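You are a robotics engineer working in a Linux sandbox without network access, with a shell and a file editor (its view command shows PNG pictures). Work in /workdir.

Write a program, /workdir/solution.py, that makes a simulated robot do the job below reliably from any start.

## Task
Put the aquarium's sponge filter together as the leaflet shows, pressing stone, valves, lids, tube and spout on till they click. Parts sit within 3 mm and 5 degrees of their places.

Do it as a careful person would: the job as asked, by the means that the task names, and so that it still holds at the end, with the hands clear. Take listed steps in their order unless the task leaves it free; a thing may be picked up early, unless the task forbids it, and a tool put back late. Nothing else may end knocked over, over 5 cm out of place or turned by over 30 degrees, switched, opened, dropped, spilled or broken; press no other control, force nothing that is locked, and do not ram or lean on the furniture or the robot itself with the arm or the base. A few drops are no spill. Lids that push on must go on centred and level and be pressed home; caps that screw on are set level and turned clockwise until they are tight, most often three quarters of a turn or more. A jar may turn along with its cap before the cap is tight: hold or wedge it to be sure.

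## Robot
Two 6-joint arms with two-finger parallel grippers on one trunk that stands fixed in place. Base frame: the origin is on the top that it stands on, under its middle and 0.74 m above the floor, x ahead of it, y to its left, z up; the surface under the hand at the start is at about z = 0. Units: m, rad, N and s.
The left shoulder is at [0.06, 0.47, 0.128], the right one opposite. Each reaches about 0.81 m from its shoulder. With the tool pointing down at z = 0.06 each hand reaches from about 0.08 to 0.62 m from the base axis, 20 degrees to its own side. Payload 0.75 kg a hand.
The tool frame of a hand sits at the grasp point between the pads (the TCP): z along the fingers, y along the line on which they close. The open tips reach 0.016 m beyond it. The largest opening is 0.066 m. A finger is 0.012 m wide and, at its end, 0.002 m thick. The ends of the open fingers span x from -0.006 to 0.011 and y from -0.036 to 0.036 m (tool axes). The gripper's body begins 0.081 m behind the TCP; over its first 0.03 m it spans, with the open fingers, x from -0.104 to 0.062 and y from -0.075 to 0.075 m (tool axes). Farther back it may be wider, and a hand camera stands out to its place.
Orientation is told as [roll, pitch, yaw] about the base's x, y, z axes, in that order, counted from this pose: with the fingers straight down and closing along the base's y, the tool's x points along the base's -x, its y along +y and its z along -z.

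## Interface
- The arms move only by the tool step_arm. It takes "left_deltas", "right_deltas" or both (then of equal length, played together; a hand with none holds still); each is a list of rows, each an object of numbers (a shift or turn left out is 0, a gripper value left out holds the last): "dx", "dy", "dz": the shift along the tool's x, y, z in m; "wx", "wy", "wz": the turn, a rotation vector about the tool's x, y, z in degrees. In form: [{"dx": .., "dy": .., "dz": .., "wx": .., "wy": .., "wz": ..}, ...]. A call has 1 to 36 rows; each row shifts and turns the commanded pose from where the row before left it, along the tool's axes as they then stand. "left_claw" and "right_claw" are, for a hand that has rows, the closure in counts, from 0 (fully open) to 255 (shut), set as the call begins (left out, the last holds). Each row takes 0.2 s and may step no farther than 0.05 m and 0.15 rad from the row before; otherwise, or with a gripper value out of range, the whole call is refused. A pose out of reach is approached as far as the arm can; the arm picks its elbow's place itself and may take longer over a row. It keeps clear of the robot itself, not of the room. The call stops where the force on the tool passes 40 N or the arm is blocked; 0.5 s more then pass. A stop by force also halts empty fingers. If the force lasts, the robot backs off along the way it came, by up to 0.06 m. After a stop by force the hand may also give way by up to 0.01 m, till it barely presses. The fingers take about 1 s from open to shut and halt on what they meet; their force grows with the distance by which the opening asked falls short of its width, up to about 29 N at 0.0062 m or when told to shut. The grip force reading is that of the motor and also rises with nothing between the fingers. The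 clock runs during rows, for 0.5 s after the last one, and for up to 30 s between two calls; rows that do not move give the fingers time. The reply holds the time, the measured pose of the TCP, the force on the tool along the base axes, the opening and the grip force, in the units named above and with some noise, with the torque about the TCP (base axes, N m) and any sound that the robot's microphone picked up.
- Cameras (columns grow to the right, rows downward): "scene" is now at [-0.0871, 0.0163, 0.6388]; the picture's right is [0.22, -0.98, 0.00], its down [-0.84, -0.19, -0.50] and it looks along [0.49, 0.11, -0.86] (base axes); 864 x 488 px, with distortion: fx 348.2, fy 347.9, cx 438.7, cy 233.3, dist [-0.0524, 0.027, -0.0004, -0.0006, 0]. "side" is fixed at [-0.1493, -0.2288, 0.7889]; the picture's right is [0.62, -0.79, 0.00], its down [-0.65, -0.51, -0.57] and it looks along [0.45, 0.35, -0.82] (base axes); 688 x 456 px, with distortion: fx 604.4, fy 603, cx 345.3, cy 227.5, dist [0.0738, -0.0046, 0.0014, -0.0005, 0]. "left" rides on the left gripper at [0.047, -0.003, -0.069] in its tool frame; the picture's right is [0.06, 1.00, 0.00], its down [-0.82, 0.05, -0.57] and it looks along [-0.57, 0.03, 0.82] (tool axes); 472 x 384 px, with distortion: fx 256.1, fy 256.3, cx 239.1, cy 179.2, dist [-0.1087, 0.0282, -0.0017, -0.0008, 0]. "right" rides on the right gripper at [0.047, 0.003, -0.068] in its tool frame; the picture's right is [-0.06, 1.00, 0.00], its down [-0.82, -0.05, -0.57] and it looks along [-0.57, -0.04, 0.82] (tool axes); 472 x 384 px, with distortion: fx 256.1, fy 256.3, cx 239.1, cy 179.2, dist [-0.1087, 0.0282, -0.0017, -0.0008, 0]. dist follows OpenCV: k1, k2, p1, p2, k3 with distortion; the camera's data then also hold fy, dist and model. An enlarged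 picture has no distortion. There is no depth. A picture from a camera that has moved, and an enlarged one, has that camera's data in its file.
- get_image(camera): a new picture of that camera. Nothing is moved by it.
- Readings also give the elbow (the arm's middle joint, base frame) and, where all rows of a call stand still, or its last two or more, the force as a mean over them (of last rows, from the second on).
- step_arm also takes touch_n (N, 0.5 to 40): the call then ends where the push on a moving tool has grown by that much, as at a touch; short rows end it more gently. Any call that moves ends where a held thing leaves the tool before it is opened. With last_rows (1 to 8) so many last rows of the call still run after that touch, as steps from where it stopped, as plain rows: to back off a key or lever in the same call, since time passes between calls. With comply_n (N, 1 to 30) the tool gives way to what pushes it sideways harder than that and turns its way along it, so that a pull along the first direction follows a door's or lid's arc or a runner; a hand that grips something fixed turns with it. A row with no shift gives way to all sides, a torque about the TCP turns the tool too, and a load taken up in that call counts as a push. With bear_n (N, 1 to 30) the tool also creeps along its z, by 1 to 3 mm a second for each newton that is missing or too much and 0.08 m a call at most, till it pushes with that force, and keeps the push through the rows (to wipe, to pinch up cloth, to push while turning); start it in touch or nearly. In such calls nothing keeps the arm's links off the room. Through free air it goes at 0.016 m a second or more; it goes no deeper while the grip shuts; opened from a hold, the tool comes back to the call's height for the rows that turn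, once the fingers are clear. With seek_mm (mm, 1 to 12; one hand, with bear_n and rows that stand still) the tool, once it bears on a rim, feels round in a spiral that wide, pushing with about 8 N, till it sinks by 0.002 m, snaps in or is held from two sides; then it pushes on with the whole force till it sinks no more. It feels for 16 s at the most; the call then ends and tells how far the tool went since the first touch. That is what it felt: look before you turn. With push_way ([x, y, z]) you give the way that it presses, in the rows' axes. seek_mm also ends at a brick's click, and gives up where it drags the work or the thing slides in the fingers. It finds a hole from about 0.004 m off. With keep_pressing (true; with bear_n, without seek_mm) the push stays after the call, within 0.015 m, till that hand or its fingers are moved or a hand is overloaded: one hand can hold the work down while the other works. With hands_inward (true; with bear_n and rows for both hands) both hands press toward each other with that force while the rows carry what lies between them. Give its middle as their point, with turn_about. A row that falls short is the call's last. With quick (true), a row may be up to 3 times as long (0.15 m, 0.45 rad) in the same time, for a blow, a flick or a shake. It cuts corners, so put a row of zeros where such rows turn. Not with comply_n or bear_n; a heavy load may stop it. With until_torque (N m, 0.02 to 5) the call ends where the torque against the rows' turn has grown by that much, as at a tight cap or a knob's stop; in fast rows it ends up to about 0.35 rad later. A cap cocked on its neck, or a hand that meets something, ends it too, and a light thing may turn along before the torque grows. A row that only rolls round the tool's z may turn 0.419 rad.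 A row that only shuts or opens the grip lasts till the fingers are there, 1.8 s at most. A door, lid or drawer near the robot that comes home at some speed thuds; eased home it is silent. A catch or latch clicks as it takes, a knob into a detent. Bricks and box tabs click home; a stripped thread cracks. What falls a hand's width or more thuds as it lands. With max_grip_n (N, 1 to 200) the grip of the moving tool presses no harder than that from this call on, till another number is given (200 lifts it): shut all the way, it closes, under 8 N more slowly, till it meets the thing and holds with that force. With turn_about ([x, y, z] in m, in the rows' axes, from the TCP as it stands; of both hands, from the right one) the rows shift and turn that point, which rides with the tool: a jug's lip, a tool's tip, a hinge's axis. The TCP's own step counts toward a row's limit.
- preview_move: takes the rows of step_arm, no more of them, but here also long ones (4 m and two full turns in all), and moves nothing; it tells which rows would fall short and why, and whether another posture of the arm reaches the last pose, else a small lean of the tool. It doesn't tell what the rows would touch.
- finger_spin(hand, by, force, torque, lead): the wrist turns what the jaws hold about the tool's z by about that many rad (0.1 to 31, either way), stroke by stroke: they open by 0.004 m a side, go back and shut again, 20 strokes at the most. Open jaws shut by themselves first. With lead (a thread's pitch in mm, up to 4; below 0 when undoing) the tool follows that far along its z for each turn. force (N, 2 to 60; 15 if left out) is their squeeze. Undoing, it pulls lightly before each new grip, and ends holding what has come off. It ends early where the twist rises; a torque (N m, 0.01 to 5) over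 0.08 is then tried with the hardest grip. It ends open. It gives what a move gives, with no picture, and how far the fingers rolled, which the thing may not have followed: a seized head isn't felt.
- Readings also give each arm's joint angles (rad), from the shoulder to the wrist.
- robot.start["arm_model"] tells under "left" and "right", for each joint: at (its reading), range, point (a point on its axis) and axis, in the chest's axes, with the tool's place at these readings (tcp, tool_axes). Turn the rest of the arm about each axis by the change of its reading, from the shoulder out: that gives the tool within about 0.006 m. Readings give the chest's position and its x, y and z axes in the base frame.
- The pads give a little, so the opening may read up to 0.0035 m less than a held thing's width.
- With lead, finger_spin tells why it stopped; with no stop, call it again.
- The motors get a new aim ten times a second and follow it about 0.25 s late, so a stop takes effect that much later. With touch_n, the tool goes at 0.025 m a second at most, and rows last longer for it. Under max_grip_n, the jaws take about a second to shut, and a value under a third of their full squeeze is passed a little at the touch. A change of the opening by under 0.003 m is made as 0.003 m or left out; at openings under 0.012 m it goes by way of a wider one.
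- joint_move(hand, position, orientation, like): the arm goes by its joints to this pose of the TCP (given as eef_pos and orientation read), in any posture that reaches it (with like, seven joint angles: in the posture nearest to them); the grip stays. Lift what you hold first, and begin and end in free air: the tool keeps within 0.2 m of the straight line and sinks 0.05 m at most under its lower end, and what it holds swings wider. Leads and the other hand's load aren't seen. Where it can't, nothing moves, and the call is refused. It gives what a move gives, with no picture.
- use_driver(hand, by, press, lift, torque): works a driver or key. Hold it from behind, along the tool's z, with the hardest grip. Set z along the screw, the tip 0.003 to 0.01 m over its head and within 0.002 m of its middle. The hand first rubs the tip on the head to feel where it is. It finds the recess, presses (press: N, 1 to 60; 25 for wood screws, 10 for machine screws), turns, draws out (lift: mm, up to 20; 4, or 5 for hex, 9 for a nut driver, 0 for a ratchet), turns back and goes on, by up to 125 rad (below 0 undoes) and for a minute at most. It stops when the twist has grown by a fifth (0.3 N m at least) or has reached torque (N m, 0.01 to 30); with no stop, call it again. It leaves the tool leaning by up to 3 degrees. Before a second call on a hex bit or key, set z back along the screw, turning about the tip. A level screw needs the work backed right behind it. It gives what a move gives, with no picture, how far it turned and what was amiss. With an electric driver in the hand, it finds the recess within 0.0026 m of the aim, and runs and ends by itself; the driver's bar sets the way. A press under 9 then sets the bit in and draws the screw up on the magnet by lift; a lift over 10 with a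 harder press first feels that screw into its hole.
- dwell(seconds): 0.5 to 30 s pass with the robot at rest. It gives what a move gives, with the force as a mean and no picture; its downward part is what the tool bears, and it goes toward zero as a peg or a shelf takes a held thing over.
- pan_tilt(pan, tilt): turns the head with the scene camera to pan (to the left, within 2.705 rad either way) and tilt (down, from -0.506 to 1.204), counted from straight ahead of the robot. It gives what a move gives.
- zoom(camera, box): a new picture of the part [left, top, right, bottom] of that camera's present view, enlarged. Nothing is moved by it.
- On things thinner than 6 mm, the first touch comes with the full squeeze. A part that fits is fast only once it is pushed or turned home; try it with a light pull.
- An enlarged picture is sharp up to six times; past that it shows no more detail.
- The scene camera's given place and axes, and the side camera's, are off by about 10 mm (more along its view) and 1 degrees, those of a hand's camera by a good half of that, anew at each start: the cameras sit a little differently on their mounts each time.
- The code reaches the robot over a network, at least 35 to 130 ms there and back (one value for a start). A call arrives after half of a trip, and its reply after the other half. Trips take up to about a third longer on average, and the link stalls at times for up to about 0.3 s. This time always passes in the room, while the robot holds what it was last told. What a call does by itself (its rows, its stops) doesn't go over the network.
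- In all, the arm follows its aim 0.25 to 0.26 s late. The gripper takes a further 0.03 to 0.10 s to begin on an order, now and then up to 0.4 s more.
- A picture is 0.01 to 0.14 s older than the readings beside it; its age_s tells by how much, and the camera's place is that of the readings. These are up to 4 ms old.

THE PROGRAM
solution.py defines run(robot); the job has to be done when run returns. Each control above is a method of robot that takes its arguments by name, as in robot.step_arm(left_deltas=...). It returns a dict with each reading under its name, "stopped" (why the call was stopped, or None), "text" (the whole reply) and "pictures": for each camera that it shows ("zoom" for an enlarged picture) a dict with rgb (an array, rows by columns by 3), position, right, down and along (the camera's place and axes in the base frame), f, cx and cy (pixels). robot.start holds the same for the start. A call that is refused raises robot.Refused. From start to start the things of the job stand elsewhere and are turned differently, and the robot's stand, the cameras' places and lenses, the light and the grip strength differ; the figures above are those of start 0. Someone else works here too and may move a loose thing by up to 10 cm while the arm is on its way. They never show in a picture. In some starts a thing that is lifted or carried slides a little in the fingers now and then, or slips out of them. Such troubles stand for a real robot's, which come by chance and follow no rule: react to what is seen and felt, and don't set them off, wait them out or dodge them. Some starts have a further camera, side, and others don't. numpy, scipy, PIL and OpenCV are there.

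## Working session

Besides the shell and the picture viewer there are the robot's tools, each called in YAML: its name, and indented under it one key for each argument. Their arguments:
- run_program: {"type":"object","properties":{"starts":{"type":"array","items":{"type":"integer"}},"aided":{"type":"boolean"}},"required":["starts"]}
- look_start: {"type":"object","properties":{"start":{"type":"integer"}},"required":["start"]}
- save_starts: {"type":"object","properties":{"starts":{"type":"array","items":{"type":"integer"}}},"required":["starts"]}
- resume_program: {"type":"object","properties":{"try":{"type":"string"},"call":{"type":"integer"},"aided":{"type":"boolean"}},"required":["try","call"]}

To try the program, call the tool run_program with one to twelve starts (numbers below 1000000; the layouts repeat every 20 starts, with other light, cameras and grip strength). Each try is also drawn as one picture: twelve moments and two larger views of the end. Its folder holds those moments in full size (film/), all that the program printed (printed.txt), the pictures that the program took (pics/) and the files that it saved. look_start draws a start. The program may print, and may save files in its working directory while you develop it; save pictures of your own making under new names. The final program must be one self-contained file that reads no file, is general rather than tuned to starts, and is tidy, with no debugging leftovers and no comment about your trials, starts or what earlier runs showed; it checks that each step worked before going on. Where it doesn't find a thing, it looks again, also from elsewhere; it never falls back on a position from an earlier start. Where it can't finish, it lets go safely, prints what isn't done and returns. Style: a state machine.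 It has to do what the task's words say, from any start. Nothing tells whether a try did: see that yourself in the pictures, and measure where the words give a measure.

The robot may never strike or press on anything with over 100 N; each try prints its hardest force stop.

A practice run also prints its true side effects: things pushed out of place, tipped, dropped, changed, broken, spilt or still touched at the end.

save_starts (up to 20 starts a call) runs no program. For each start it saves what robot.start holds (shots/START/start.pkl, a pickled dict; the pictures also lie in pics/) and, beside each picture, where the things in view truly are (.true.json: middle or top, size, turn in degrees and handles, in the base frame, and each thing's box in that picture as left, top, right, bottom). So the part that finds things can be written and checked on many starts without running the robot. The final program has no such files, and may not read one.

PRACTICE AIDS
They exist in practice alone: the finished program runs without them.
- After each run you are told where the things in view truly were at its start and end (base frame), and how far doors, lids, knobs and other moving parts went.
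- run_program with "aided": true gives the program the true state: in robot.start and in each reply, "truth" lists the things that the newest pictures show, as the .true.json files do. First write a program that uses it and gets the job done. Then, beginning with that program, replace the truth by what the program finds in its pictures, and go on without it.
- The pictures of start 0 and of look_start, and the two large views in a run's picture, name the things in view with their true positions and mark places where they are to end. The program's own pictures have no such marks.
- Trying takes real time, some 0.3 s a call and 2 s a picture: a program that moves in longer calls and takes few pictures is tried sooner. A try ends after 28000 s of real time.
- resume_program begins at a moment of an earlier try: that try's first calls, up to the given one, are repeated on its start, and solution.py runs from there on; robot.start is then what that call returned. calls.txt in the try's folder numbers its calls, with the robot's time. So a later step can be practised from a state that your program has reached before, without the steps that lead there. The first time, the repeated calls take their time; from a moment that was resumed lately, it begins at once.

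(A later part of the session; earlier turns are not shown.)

```bash
cd /workdir; cat src/26_kinds.py src/30_picture.py
```

```text
class Kind:
    """A sort of thing: its shape, and how it is held (millimetres, newtons)."""

    def __init__(self, name, shape, hold=0.0, width=0.0, squeeze=200.0, period=0.0, facing=None, ledge=0.0,
                 rough=0.12):
        self.name, self.shape = name, shape
        self.hold = hold * MM        # height of the TCP over the underside
        self.width = width * MM      # between the pads
        self.squeeze = squeeze
        self.period = period * DEG   # turn after which it looks the same; 0 for a round thing
        self.facing = facing         # for a thing that has to point a certain way: the hand's best heading on it
        self.ledge = ledge * MM      # height of a face on which the fingertips can press it home
        self.rough = rough           # by how much the shape may differ from the real thing
        self.corners = np.vstack(shape.lumps)
        self.middle = (self.corners.min(axis=0) + self.corners.max(axis=0)) / 2
        self.extent = np.linalg.norm(self.corners - self.middle, axis=1).max()
        self.height = self.corners[:, 2].max()
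        self.radius = np.linalg.norm(self.corners[:, :2], axis=1).max()
        self.grain = max(self.extent / 22, 1.5 * MM)   # how coarsely it can be searched for

    def stances(self):
        """The poses in which it may stand at the origin."""
        if self is LEAFLET:
            return [upright((0, 0, 0), yaw) for yaw in np.arange(-30, 31, 5) * DEG]
        count = int(self.period * self.radius / (2.5 * self.grain)) + 1
        return [upright((0, 0, 0), index * self.period / count) for index in range(count)]

    def distance(self, pose, other):
        """How far its corners are apart in the two poses."""
        return np.abs(carry(pose, self.corners) - carry(other, self.corners)).max()

    def fills(self, gap):
        """Whether shut fingers that stand so far apart can be holding it."""
        return 0.55 * self.width < gap < self.width + 3 * MM


FOOT = Kind("foot", foot_shape(), period=360)
TRAY = Kind("tray", tray_shape(), period=90, rough=2)
LEAFLET = Kind("leaflet", leaflet_shape(), period=360, rough=6)
STONE = Kind("air stone", stone_shape(), hold=30, width=14, ledge=30)
AIR_VALVE = Kind("air valve", air_valve_shape(), hold=24, width=13, period=360, facing=90, ledge=25)
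CHECK_VALVE = Kind("check valve", check_valve_shape(), hold=24, width=13, ledge=27)
CERAMIC = Kind("ceramic block", ceramic_shape(), hold=44, width=39, ledge=36)
LID = Kind("strainer lid", lid_shape(), hold=43, width=16, ledge=24)
BLACK_SPONGE = Kind("black sponge", sponge_shape(8, BLACK), hold=56, width=50, squeeze=3, period=45, ledge=65)
BLUE_SPONGE = Kind("blue sponge", sponge_shape(12, BLUE), hold=56, width=50, squeeze=3, period=30, ledge=65)
TUBE = Kind("lift tube", tube_shape(), hold=112, width=24, ledge=140)
SPOUT = Kind("spout", spout_shape(), hold=22, width=30, period=360, facing=-90, ledge=18)


class Step:
    """One part of the leaflet and its place on the foot (millimetres).

    `play` is how far off it may be and still go in, `travel` its way from the rim of the close
    fit down to its seat, `depth` its way from where it could first touch anything.
    """

    def __init__(self, kind, seat, play, travel, depth=None, host=None, clicks=True):
        self.kind, self.host, self.clicks = kind, host, clicks
        self.seat = frame(np.multiply(seat, MM))
        self.play, self.travel, self.depth = play * MM, travel * MM, (depth or travel) * MM
        self.part = None
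        self.done = False

    def seated(self, part):
        """The pose on the foot of a part that is home, turned as it is."""
        return self.seat @ upright((0, 0, 0), yaw_of(part.relative))

    def place(self, foot):
        """Where the part is to end: on the part that bears it, if there is one."""
        pose = foot.pose @ self.seat
        if self.host:
            pose[:3, 3] = carry(self.host.part.pose, self.seat[:3, 3] - self.host.seat[:3, 3])
        return pose


def leaflet():
    """The steps in their order. Knob and outlet point along the foot's -y, as their own -y do."""
    stone = Step(STONE, (0, 0, 26), 0.65, 8)
    air_valve = Step(AIR_VALVE, (0, BARB_OFFSET, 24), 0.65, 9)
    check_valve = Step(CHECK_VALVE, (0, BARB_OFFSET, 50), 0.65, 8, host=air_valve)
    sides = (-CUP_OFFSET, CUP_OFFSET)
    ceramics = [Step(CERAMIC, (x, 0, 12), 1.2, 26, clicks=False) for x in sides]
    lids = [Step(LID, (x, 0, 30), 0.8, 8, 18) for x in sides]
    sponges = [Step(kind, (x, 0, 53), 1.5, 65, 72, lid, clicks=False)
               for kind, x, lid in zip((BLACK_SPONGE, BLUE_SPONGE), sides, lids)]
    tube = Step(TUBE, (0, 0, 26), 0.9, 10, 30)
    spout = Step(SPOUT, (0, 0, 152), 0.8, 14, host=tube)
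    return [stone, air_valve, check_valve, *ceramics, *lids, *sponges, tube, spout]


# ---------------------------------------------------------------------------
# Pictures, and fitting a shape's edges to them
# ---------------------------------------------------------------------------

class Picture:
    """An undistorted picture and the pose of its camera."""

    BINS = 8
    CHANNELS = np.array([[0.3, 0.4, 0.3], [1.0, -1.0, 0.0], [0.35, 0.35, -0.7]], np.float32)

    def __init__(self, data, source=None):
        self.source = source
        self.rgb = np.ascontiguousarray(data["rgb"])
        self.size = np.array(self.rgb.shape[1::-1])
        self.focal = float(data["f"])
        self.centre = np.array([data["cx"], data["cy"]], float)
        axes = np.array([data["right"], data["down"], data["along"]], float).T
        self.pose = frame(data["position"], Rotation.from_matrix(axes).as_matrix())
        self.features = cv2.transform(self.rgb.astype(np.float32), self.CHANNELS)
        self._cache = {}

    @property
    def eye(self):
        return self.pose[:3, 3]

    def project(self, points):
        """Pixels and depths of the points."""
        local = (np.asarray(points, float) - self.eye) @ self.pose[:3, :3]
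        depth = np.maximum(local[..., 2], 1e-3)
        return self.centre + self.focal * local[..., :2] / depth[..., None], depth

    def rays(self, pixels):
        flat = (np.asarray(pixels, float) - self.centre) / self.focal
        return unit(np.concatenate([flat, np.ones_like(flat[..., :1])], axis=-1) @ self.pose[:3, :3].T)

    def on_level(self, pixels, height):
        rays = self.rays(pixels)
        return self.eye + rays * ((height - self.eye[2]) / rays[..., 2:])

    def contains(self, pixels, margin=3):
        return ((pixels >= margin) & (pixels <= self.size - 1 - margin)).all(axis=-1)

    def smoothed(self, blur):
        """The blurred colour channels, and the slope that the grain alone gives them."""
        if ("smooth", blur) not in self._cache:
            smooth = cv2.GaussianBlur(self.features, (0, 0), blur)
            slope = np.linalg.norm(smooth[::3, 2::3] - smooth[::3, :-2:3], axis=2) / 2
            self._cache["smooth", blur] = smooth, np.percentile(slope, 40) + 0.15 / blur
        return self._cache["smooth", blur]

    def edge_maps(self, shrink):
        """For each direction of the normal, how much of an edge lies near each (coarse) pixel."""
        if ("edges", shrink) not in self._cache:
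            smooth, grain = self.smoothed(1.0 if shrink < 3 else 2.0)
            gx = cv2.Sobel(smooth, cv2.CV_32F, 1, 0, scale=0.125)
            gy = cv2.Sobel(smooth, cv2.CV_32F, 0, 1, scale=0.125)
            xx, xy, yy = (gx * gx).sum(2), (gx * gy).sum(2), (gy * gy).sum(2)
            heading = 0.5 * np.arctan2(2 * xy, xx - yy)
            strength = (xx + yy) / (xx + yy + (5 * grain) ** 2)
            maps = []
            for index in range(self.BINS):
                fine = strength * np.cos(heading - np.float32(index * np.pi / self.BINS)) ** 8
                fine = cv2.blur(cv2.dilate(fine, np.ones((shrink | 1,) * 2, np.uint8)), (shrink | 1,) * 2)
                maps.append(fine[::shrink, ::shrink])
            self._cache["edges", shrink] = np.array(maps)
        return self._cache["edges", shrink]

    def paint_maps(self):
        """For each paint, how much each pixel looks like it."""
        if "paints" not in self._cache:
            rgb = cv2.GaussianBlur(self.rgb, (0, 0), 1.0).astype(np.float32)
            red, green, blue = np.moveaxis(rgb, 2, 0) / (rgb.sum(axis=2) + 15)
            light = rgb.max(axis=2) / np.percentile(rgb[::8, ::8].max(axis=2), 90)
            hues = np.clip([(green - np.maximum(red, blue) - 0.02) / 0.04,
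                            (blue - red - 0.06) / 0.06, (red - green - 0.11) / 0.05], 0, 1)
            plain, dark = 1 - hues.max(axis=0), np.clip((0.42 - light) / 0.12, 0, 1)
            self._cache["paints"] = np.array([*hues, plain * dark, (1 - hues[1:].max(axis=0)) * (1 - dark)])
        return self._cache["paints"]

    def edge_peaks(self, pixels, normals, reach, blur):
        """Offsets (pixels) and strengths (0 to 1) of the edges met along each normal."""
        smooth, grain = self.smoothed(blur)
        pitch = blur / 2
        steps = np.arange(-int(reach / pitch) - 3, int(reach / pitch) + 4) * pitch
        tangents = normals[:, ::-1] * [-1, 1]
        profile = 0
        for aside in (-1.5, 0, 1.5):
            spots = (pixels + aside * tangents)[:, None] + steps[:, None] * normals[:, None]
            profile = profile + cv2.remap(smooth, spots.astype(np.float32), None, cv2.INTER_LINEAR,
                                          borderMode=cv2.BORDER_REPLICATE)
        slope = np.linalg.norm(profile[:, 2:] - profile[:, :-2], axis=2) / (6 * pitch)
        before, middle, after = slope[:, :-2], slope[:, 1:-1], slope[:, 2:]
        bend = np.minimum(before - 2 * middle + after, -1e-6)
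        offsets = steps[2:-2] + pitch * np.clip(0.5 * (before - after) / bend, -0.5, 0.5)
        peak = (middle > before) & (middle >= after)
        return offsets, peak * middle ** 2 / (middle ** 2 + (4 * grain) ** 2)


class EdgeSamples:
    """The visible edge points of a posed shape in one picture."""

    def __init__(self, shape, pose, picture, blockers=()):
        own_eye = carry(inverse(pose), picture.eye)
        points, tangents = shape.outline(own_eye)
        world = carry(pose, points)
        pixels, depth = picture.project(world)
        keep = picture.contains(pixels) & (depth > 0.015)
        keep[keep] = ~shape.hides(own_eye, points[keep])
        keep[keep] = ~blocked(blockers, picture.eye, world[keep])
        ahead = picture.project(world + 1e-4 * tangents @ pose[:3, :3].T)[0] - pixels
        keep &= np.linalg.norm(ahead, axis=1) > 1.5e-5 * picture.focal / depth
        self.picture, self.kept = picture, keep
        self.world, self.pixels, self.depth = world[keep], pixels[keep], depth[keep]
        self.normals = unit(ahead[keep])[:, ::-1] * [-1, 1]
        self.scale = picture.focal / self.depth
        lean = -((self.pixels - picture.centre) * self.normals).sum(axis=1) / picture.focal
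        self.push = np.c_[self.normals, lean] @ picture.pose[:3, :3].T
        self.jacobian = np.c_[self.push, np.cross(self.world - pose[:3, 3], self.push)]

    def __len__(self):
        return len(self.pixels)

    @property
    def layers(self):
        """Which of the picture's edge maps belongs to each point."""
        return np.round(np.arctan2(self.normals[:, 1], self.normals[:, 0]) / np.pi * Picture.BINS).astype(int) % Picture.BINS

    def peaks(self, reach):
        """Edges near each point: offsets (metres at the point's depth) and strengths."""
        span = reach * np.median(self.scale)
        blur = 1.0 if span < 10 else 2.0
        offsets, strengths = self.picture.edge_peaks(self.pixels, self.normals, span, blur)
        best = np.argsort(-strengths, axis=1)[:, :5]
        return (np.take_along_axis(offsets, best, 1) / self.scale[:, None],
                np.take_along_axis(strengths, best, 1))


def painted_pixels(shape, pose, picture, blockers=()):
    """The paints and pixels of the shape's visible specks."""
    world = carry(pose, shape.specks)
    pixels = picture.project(world)[0]
    keep = picture.contains(pixels) & ~shape.hides(carry(inverse(pose), picture.eye), shape.specks)
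    keep[keep] = ~blocked(blockers, picture.eye, world[keep])
    return shape.paints[keep], pixels[keep]


def tint(shape, pose, picture, blockers=()):
    """The share of the shape's visible faces that has the right colour."""
    paints, pixels = painted_pixels(shape, pose, picture, blockers)
    columns, rows = pixels.round().astype(int).T
    return picture.paint_maps()[paints, rows, columns].mean() if len(paints) else 1.0


def blocked(blockers, eye, points):
    """Which points are hidden by any of the (shape, pose, margin) blockers."""
    hidden = np.zeros(len(points), bool)
    for shape, pose, margin in blockers:
        back = inverse(pose)
        hidden |= shape.hides(carry(back, eye), carry(back, points), margin)
    return hidden


class Fit:
    """A pose, its covariance, and the shares of its edges and of its paint that a picture bears out."""

    def __init__(self, pose, covariance, support=0.0, count=0, surprise=0.0):
        self.pose, self.covariance = pose, covariance
        self.support, self.count, self.surprise = support, count, surprise
        self.tint = 0.0

    @property
    def merit(self):
        return self.support + 0.3 * self.tint - self.surprise / (4.0 * max(self.count, 30))

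    @property
    def credible(self):
        return self.count >= 20 and self.support > 0.42 and self.tint > 0.25 and self.surprise < 45


def match_edges(offsets, strengths, expected, width):
    """The most credible edge for each point: its offset and its weight."""
    credit = strengths * np.exp(-0.5 * ((offsets - expected[:, None]) / width[:, None]) ** 2)
    best = credit.argmax(axis=1)[:, None]
    return np.take_along_axis(offsets, best, 1)[:, 0], np.take_along_axis(credit, best, 1)[:, 0]


def refine(shape, pose, prior, spread, pictures, blockers=(), widths=(1.2, 0.7, 0.4, 0.25, 0.2)):
    """Move the pose till the shape's edges lie on the pictures' edges.

    `prior` and `spread` are the pose expected and its covariance; `widths` are the
    distances (mm) over which edges attract, from pass to pass.
    """
    firmness = np.linalg.inv(spread)
    fit = Fit(pose, spread)
    for width in widths:
        parts = [s for s in (EdgeSamples(shape, pose, p, blockers) for p in pictures) if len(s) > 3]
        if not parts:
            return Fit(pose, spread)
        ranges = [np.maximum(width * MM, 0.8 / s.scale) for s in parts]
        found = [s.peaks(3 * np.median(r)) for s, r in zip(parts, ranges)]
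        offsets, strengths = np.vstack([f[0] for f in found]), np.vstack([f[1] for f in found])
        jacobian, ranges = np.vstack([s.jacobian for s in parts]), np.concatenate(ranges)
        moved, step = twist_between(prior, pose), np.zeros(6)
        for _ in range(6):
            seen, credit = match_edges(offsets, strengths, jacobian @ step, ranges)
            weighted = jacobian.T * (credit / (2 * ranges) ** 2)
            information = weighted @ jacobian + firmness
            step = np.linalg.solve(information, weighted @ seen - firmness @ moved)
        pose = nudged(pose, step)
        moved = twist_between(prior, pose)
        fit = Fit(pose, np.linalg.inv(information), credit.mean(), len(credit), moved @ firmness @ moved)
    fit.tint = tint(shape, pose, pictures[0], blockers)
    return fit


def shift_scores(maps, layers, pixels, radius):
    """The mean of maps[layer] at the pixels, for each shift within the radius."""
    if not len(layers):
        return np.ones((2 * radius + 1,) * 2, np.float32)
    every = len(layers) // 200 + 1
    spots = np.round(pixels[::every]).astype(int)[:, :, None] + np.arange(-radius, radius + 1)
    columns, rows = (np.clip(spots[:, axis], 0, maps.shape[2 - axis] - 1) for axis in (0, 1))
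    return maps[layers[::every, None, None], rows[:, :, None], columns[:, None, :]].mean(axis=0)


def summits(scores, count, apart):
    """Rows and columns of the highest separate peaks."""
    peak = scores >= cv2.dilate(scores, np.ones((2 * apart + 1,) * 2, np.uint8))
    rows, columns = np.nonzero(peak & (scores > 0))
    order = np.argsort(-scores[rows, columns])[:count]
    return list(zip(rows[order], columns[order]))


def best_shifts(shape, pose, picture, blockers, maps, shrink, radius, count):
    """(score, shift in pixels) of the places nearby where the shape fits the edge and paint maps."""
    samples = EdgeSamples(shape, pose, picture, blockers)
    if len(samples) < 10:
        return []
    paints, pixels = painted_pixels(shape, pose, picture, blockers)
    scores = shift_scores(maps[0], samples.layers, samples.pixels / shrink, radius)
    scores *= 0.2 + shift_scores(maps[1], paints, pixels / shrink, radius)
    return [(scores[row, column], (np.array([column, row]) - radius) * shrink)
            for row, column in summits(scores, count, 2)]


def slide(shape, poses, picture, blockers, reach, count=3, grain=1.0 * MM):
    """Swing each pose about the camera to where it matches the picture; the best few results."""
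    results = []
    for pose in poses:
        pixel, depth = picture.project(carry(pose, shape.points.mean(axis=0)))
        shrink = int(np.clip(round(grain * picture.focal / depth), 1, 6))
        radius = int(np.clip(reach * picture.focal / depth / shrink, 2, 70))
        maps = picture.edge_maps(shrink), picture.paint_maps()[:, ::shrink, ::shrink]
        for score, shift in best_shifts(shape, pose, picture, blockers, maps, shrink, radius, count):
            swing = shortest_turn(picture.rays(pixel), picture.rays(pixel + shift))
            results.append((score, swung(pose, swing, picture.eye)))
    results.sort(key=lambda result: -result[0])
    return [pose for _, pose in results[:count]]
```

```bash
cd /workdir; cat src/40_chart.py src/50_arm.py
```

```text
# ---------------------------------------------------------------------------
# The chart: one Kalman filter over the things' poses and the cameras' errors
# ---------------------------------------------------------------------------

class Chart:
    def __init__(self):
        self.covariance = np.zeros((0, 0))
        self.members = []
        self.things = []

    @property
    def known(self):
        return [thing for thing in self.things if thing.known]

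    def enrol(self, member, spread):
        member.slot = slice(len(self.covariance), len(self.covariance) + 6)
        self.members.append(member)
        self.covariance = block_diag(self.covariance, spread)

    def forget(self, member, spread, keep=0.0):
        """Blend what is known of the member's six numbers into a fresh spread."""
        self.covariance[member.slot] *= keep
        self.covariance[:, member.slot] *= keep
        self.loosen(member, (1 - keep ** 2) * spread)

    def loosen(self, member, spread):
        self.covariance[member.slot, member.slot] += spread

    def columns(self, member, block):
        out = np.zeros((6, len(self.covariance)))
        out[:, member.slot] = block
        return out

    def blockers(self, thing, picture):
        """The other solids that stand near the line of sight to the thing."""
        found = picture.source.own_blockers()
        aim = thing.middle - picture.eye
        for other in self.known:
            if other is not thing:
                toward = other.middle - picture.eye
                apart = np.arccos(np.clip(unit(aim) @ unit(toward), -1, 1))
                spans = thing.kind.extent / np.linalg.norm(aim) + other.kind.extent / np.linalg.norm(toward)
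                if apart < 1.2 * spans:
                    joined = other.root is thing.root
                    found.append((other.kind.shape, other.pose, (-0.3 if joined else 0.5) * MM))
        return found

    def exposure(self, thing, picture):
        """The share of the thing's edges that the picture can show, things fixed to it aside."""
        whole = EdgeSamples(self.outfit(thing), thing.pose, picture)
        hidden = blocked(self.blockers(thing, picture), picture.eye, whole.world)
        inside = picture.contains(picture.project(thing.corners)[0]).mean()
        return inside * (1 - hidden.mean()) if len(whole) else 0.0

    def outfit(self, thing):
        """The shape of the thing with all that is fixed to it."""
        shape = Shape()
        shape.join(thing.kind.shape, np.eye(4))
        for rider in self.things:
            if rider.carrier is thing:
                shape.join(rider.kind.shape, rider.relative)
        return shape

    def expectation(self, thing, picture):
        """How the errors move the thing in the picture, and the covariance that this gives."""
        origin = thing.pose[:3, 3]
        moves = thing.sensitivity(origin) - picture.source.sensitivity(origin)
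        sight = thing.middle - picture.eye
        noise = scatter(thing.kind.rough, thing.kind.rough * MM / thing.kind.extent / DEG)
        noise[:3, :3] += np.outer(sight, sight) * 0.003 ** 2
        return moves, moves @ self.covariance @ moves.T + noise

    def match(self, thing, pictures):
        """The best fit of the thing near where the chart has it. The pictures share one viewpoint."""
        for picture in pictures:
            picture.pose = picture.source.camera
        picture, shape, prior = pictures[0], thing.kind.shape, thing.pose
        spread = self.expectation(thing, picture)[1]
        blockers = self.blockers(thing, picture)
        sight = thing.middle - picture.eye
        along, sideways = unit(sight), np.array(across(unit(sight)))
        at_middle = (lever(thing.middle - prior[:3, 3]) @ spread @ lever(thing.middle - prior[:3, 3]).T)[:3, :3]
        reach = 3 * np.sqrt(np.linalg.eigvalsh(sideways @ at_middle @ sideways.T)[-1])
        depth = np.sqrt(along @ at_middle @ along)
        depths = (0, -1.4 * depth, 1.4 * depth) if depth > 0.02 * np.linalg.norm(sight) else (0,)
        spin = np.sqrt(prior[:3, 2] @ spread[3:, 3:] @ prior[:3, 2])
        pitch = min(2.5 * MM / thing.kind.radius, thing.kind.period / 3)
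        turns = int(min(2 * spin, thing.kind.period / 2) / pitch) if pitch else 0
        trials = [frame(shift * along) @ prior @ upright((0, 0, 0), index * pitch)
                  for shift in depths for index in range(-turns, turns + 1)]
        guesses = [prior] + slide(shape, trials, picture, blockers, reach + 2 * MM, min(2 * len(trials), 5))
        rough = [refine(shape, guess, prior, spread, pictures, blockers, (1.6, 1.0, 0.5)) for guess in guesses]
        best = max(rough, key=lambda fit: fit.merit)
        return refine(shape, best.pose, prior, spread, pictures, blockers, (0.4, 0.25, 0.2))

    def absorb(self, thing, picture, fit):
        moves, spread = self.expectation(thing, picture)
        gain = np.linalg.solve(spread, moves @ self.covariance).T
        correction = gain @ twist_between(thing.pose, fit.pose)
        self.covariance -= gain @ (spread - fit.covariance) @ gain.T
        self.covariance = (self.covariance + self.covariance.T) / 2
        for member in self.members:
            member.correct(correction[member.slot])

    def observe(self, thing, pictures, slack=None):
        """Find the thing in the pictures and learn from it; if need be, with so much more slack."""
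        fit = self.match(thing, pictures)
        if slack is not None and (fit.support < 0.6 or fit.surprise > 20):
            before = self.covariance.copy()
            self.loosen(thing, slack)
            wider = self.match(thing, pictures)
            if wider.credible and wider.merit > fit.merit + 0.04:
                fit = wider
            else:
                self.covariance = before
        if fit.credible:
            self.absorb(thing, pictures[0], fit)
        return fit.credible


class Drift:
    """An unknown small twist between a reading and the truth."""

    def __init__(self, chart, spread):
        self.twist, self.spread = np.zeros(6), spread
        chart.enrol(self, spread)

    def correct(self, twist):
        self.twist = self.twist + twist


class Thing:
    """A thing that lies loose (no carrier), sits in a hand or sits on the foot."""

    def __init__(self, chart, kind):
        self.chart, self.kind = chart, kind
        self.carrier, self.relative = None, np.eye(4)
        self.placed = False
        chart.enrol(self, scatter(1, 1))
        chart.things.append(self)

    def put(self, pose, spread, carrier=None):
        """Set the pose anew; pose and spread are told in the carrier's frame."""
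        self.carrier, self.relative, self.placed = carrier, pose, True
        self.chart.forget(self, spread)

    def correct(self, twist):
        self.relative = nudged(self.relative, twist)

    @property
    def known(self):
        return self.placed and getattr(self.carrier, "known", True)

    @property
    def pose(self):
        return self.carrier.pose @ self.relative if self.carrier else self.relative

    @property
    def root(self):
        return self.carrier or self

    @property
    def middle(self):
        return carry(self.pose, self.kind.middle)

    @property
    def corners(self):
        return carry(self.pose, self.kind.corners)

    def sensitivity(self, point):
        """How the chart's errors move a frame that is fixed to the thing at this point."""
        own = lever(point - self.pose[:3, 3])
        if not self.carrier:
            return self.chart.columns(self, own)
        return self.chart.columns(self, own @ both(self.carrier.pose[:3, :3])) + self.carrier.sensitivity(point)


# ---------------------------------------------------------------------------
# The arm: kinematics and moves that allow for the joints' friction
# ---------------------------------------------------------------------------

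class Kinematics:
    JOINTS = [0, 1, 3, 4, 5, 6]

    def __init__(self, start, side):
        model, chest = start["arm_model"][side], np.array(start["chest position"])
        self.home = np.array(model["at"])[self.JOINTS]
        self.limits = np.array(model["range"])[self.JOINTS]
        self.pivots = np.array(model["point"])[self.JOINTS] + chest
        self.axes = unit(np.array(model["axis"])[self.JOINTS])
        tool_axes = Rotation.from_matrix(np.array(model["tool_axes"]).T).as_matrix()
        self.tool = frame(np.array(model["tcp"]) + chest, tool_axes)
        self.span = np.linalg.norm(self.pivots[[2, 4]] - self.pivots[[1, 2]], axis=1).sum()

    def forward(self, joints):
        """The tool's pose and its Jacobian."""
        chain, axes, pivots = np.eye(4), [], []
        for axis, pivot, angle in zip(self.axes, self.pivots, joints - self.home):
            axes.append(chain[:3, :3] @ axis)
            pivots.append(carry(chain, pivot))
            chain = chain @ swung(np.eye(4), turn(axis * angle), pivot)
        pose = chain @ self.tool
        return pose, np.vstack([np.cross(axes, pose[:3, 3] - pivots).T, np.array(axes).T])

    def solve(self, pose, near):
        """Joint angles for the pose, or None where it is out of reach."""
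        joints = np.array(near, float)
        for _ in range(40):
            now, jacobian = self.forward(joints)
            error = twist_between(now, pose)
            if np.abs(error).max() < 1e-6:
                return joints
            step = np.linalg.solve(jacobian.T @ jacobian + 1e-7 * np.eye(6), jacobian.T @ error)
            joints += step * min(1.0, 0.4 / np.abs(step).max())
        return None

    def wrist(self, pose):
        """The middle of the wrist, from the shoulder."""
        return carry(pose @ inverse(self.tool), self.pivots[4]) - self.pivots[1]

    def guess(self, pose):
        """Rough elbow-up joint angles for the pose."""
        wrist = self.wrist(pose)
        joints = np.array([np.arctan2(wrist[1], wrist[0]) * self.axes[0, 2], 0.0, 1.5, 0.0, 1.5, 0.0])
        roll = turn_vector(self.forward(joints)[0][:3, :3].T @ pose[:3, :3])[2]
        joints[5] = roll * (self.axes[5] @ self.tool[:3, 2])
        return joints

    def posture(self, pose, stretch=0.98):
        """Elbow-up joint angles for the pose, clear of the joints' limits; or None."""
        if not 0.17 < np.linalg.norm(self.wrist(pose)) < stretch * self.span:
            return None
        joints = self.solve(pose, self.guess(pose))
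        if joints is None:
            return None
        joints[5] = wrap(joints[5])
        inside = (joints > self.limits[:, 0] + 0.05) & (joints < self.limits[:, 1] - 0.05)
        return joints if inside.all() and abs(joints[3]) < 1.2 and joints[4] > 0.25 else None


class Arm:
    """One arm, in the coordinates of its readings."""

    FRICTION = np.array([4.2, 8.8, 7.3, 3.2, 3.0, 4.0]) * 1e-3   # by how much each joint lags, rad
    STIFFNESS = np.array([43, 265, 227, 10.4, 37, 10.4])         # N m a rad
    WIDEST = 0.066

    def __init__(self, robot, side):
        self.robot, self.side = robot, side
        self.kinematics = Kinematics(robot.start, side)
        self.lead = np.zeros(6)
        self.clicks = 0
        self.note(robot.start)

    def note(self, reply):
        """Take over the readings of a reply."""
        side = self.side
        axes = Rotation.from_euler("xyz", reply[side + "_orientation"]).as_matrix() @ TOOL_DOWN
        self.reading = frame(reply[side + "_eef_pos"], axes)
        coarse = np.array(reply[side + "_joint angles"])[Kinematics.JOINTS]
        fine = self.kinematics.solve(self.reading, coarse)
        self.joints = fine if fine is not None and np.abs(fine - coarse).max() < 0.02 else coarse
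        self.gap = reply[side + "_finger_gap"]
        self.force = np.array(reply[side + "_ft_force"])
        self.stopped = reply["stopped"]
        self.clicks += "snap" in reply["text"] or "click" in reply["text"]
        self.reply = reply

    def call(self, rows, gap=None, **options):
        options[self.side + "_deltas"] = rows
        if gap is not None:
            options[self.side + "_claw"] = int(round(255 * np.clip(1 - gap / self.WIDEST, 0, 1)))
        self.note(self.robot.step_arm(**options))

    def rows(self, start, end):
        """Rows from one set of commanded joint angles to the next."""
        step = inverse(self.kinematics.forward(start)[0]) @ self.kinematics.forward(end)[0]
        shift, swing = step[:3, 3], turn_vector(step[:3, :3])
        if np.linalg.norm(shift) > 0.049 or np.linalg.norm(swing) > 0.148:
            return self.rows(start, (start + end) / 2) + self.rows((start + end) / 2, end)
        return [dict(zip(("dx", "dy", "dz", "wx", "wy", "wz"), map(float, np.r_[shift, swing / DEG])))]

    def line(self, start, end, stride):
        """Joint angles along a straight path between two sets of joint angles."""
        def unrolled(joints):
            return self.kinematics.forward(np.r_[joints[:5], 0.0])[0]

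        first = unrolled(start)
        twist = twist_between(first, unrolled(end))
        swing = abs(end[5] - start[5]) + np.linalg.norm(twist[3:])
        count = int(max(1, np.ceil(np.linalg.norm(twist[:3]) / stride), np.ceil(swing / 0.135)))
        path = []
        for share in np.arange(1, count) / count:
            blend = start + share * (end - start)
            joints = self.kinematics.solve(nudged(first, share * twist), np.r_[blend[:5], 0.0])
            usable = joints is not None and np.abs(joints[:5] - blend[:5]).max() < 0.8
            path.append(np.r_[joints[:5], joints[5] + blend[5]] if usable else blend)
        return path + [end]

    def drive(self, aims, rest=1, loaded=False, **options):
        """Command the joint angles one after the other. False if the call was stopped."""
        before, stages = self.joints, [self.joints + self.lead, *aims]
        self.call([row for pair in zip(stages, stages[1:]) for row in self.rows(*pair)] + [{}] * rest, **options)
        self.lead = np.zeros(6) if self.stopped else aims[-1] - self.joints
        if not loaded:
            moved = self.joints - before
            slid = np.clip((np.abs(moved) - 1.5e-3) / 4e-3, 0, 0.4) * (np.sign(moved) == np.sign(self.lead))
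            self.lead += slid * (np.sign(moved) * self.FRICTION - self.lead)
            self.lead = np.clip(self.lead, -self.FRICTION - 1e-3, self.FRICTION + 1e-3)
        return not self.stopped

    def follow(self, path, rest=1, **options):
        """Move through the joint angles, leading each joint by its friction. False if stopped."""
        for first in range(0, len(path), 22):
            lead, before, aims = self.lead, self.joints, []
            for joints in path[first:first + 22]:
                change = joints - before
                lead = lead + np.clip(np.abs(change) / 6e-4, 0, 1) * (np.sign(change) * self.FRICTION - lead)
                aims.append(joints + lead)
                before = joints
            if not self.drive(aims, rest, **options):
                return False
        return True

    def jog(self, change, loaded=False):
        """Turn some joints a little while the others rest in the middle of their play."""
        aim = self.joints + np.sign(change) * self.FRICTION
        return self.drive([aim + change / 2, aim + change], loaded=loaded)

    def shoulder_dip(self, joints, depth):
        """The turn of the shoulder alone that lowers the tool so far: the steadiest way down."""
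        return np.eye(6)[1] * -depth / self.kinematics.forward(joints)[1][2, 1]

    def bear(self, joints, force, rows=2):
        """Aim at the joint angles, and past them by what it takes to press straight down so hard."""
        pose, jacobian = self.kinematics.forward(joints)
        sinking = np.linalg.solve(jacobian, np.r_[-UP, 0, 0, 0])
        to_wrist = self.kinematics.wrist(pose) + self.kinematics.pivots[1] - pose[:3, 3]
        torques = (lever(to_wrist) @ jacobian)[2] * -force
        drag = np.clip(sinking, -1, 1) * self.FRICTION * (0, 1, 1, 0, 0.6, 0) * (force > 0)
        aim = joints + drag + torques / self.STIFFNESS
        return self.drive(np.linspace(self.joints + self.lead, aim, rows + 1)[1:], loaded=True)

    def trim(self, goal, point, give):
        """Work a point of the tool to where the goal's joint angles put it, moving as few of
        the sticky joints as will do. `give` is the twist that is good enough."""
        target, weights = self.kinematics.forward(goal)[0] @ frame(point), 1 / np.asarray(give)
        for _ in range(14):
            now, jacobian = self.kinematics.forward(self.joints)
            error = weights * twist_between(now @ frame(point), target)
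            if np.linalg.norm(error[:2]) < 1 and np.abs(error[2:]).max() < 1:
                return True
            jacobian = weights[:, None] * (lever(now[:3, :3] @ point) @ jacobian)
            options = []
            for chosen in itertools.islice(itertools.product((False, True), repeat=6), 1, None):
                change, chosen = np.zeros(6), np.array(chosen)
                used = jacobian[:, chosen]
                change[chosen] = np.linalg.solve(used.T @ used + 1e2 * np.eye(chosen.sum()), used.T @ error)
                cost = np.sum((jacobian @ change - error) ** 2) + np.sum((used * 0.7e-3) ** 2)
                options.append((cost, change))
            if not self.jog(min(options, key=lambda option: option[0])[1]):
                break
        return False
```

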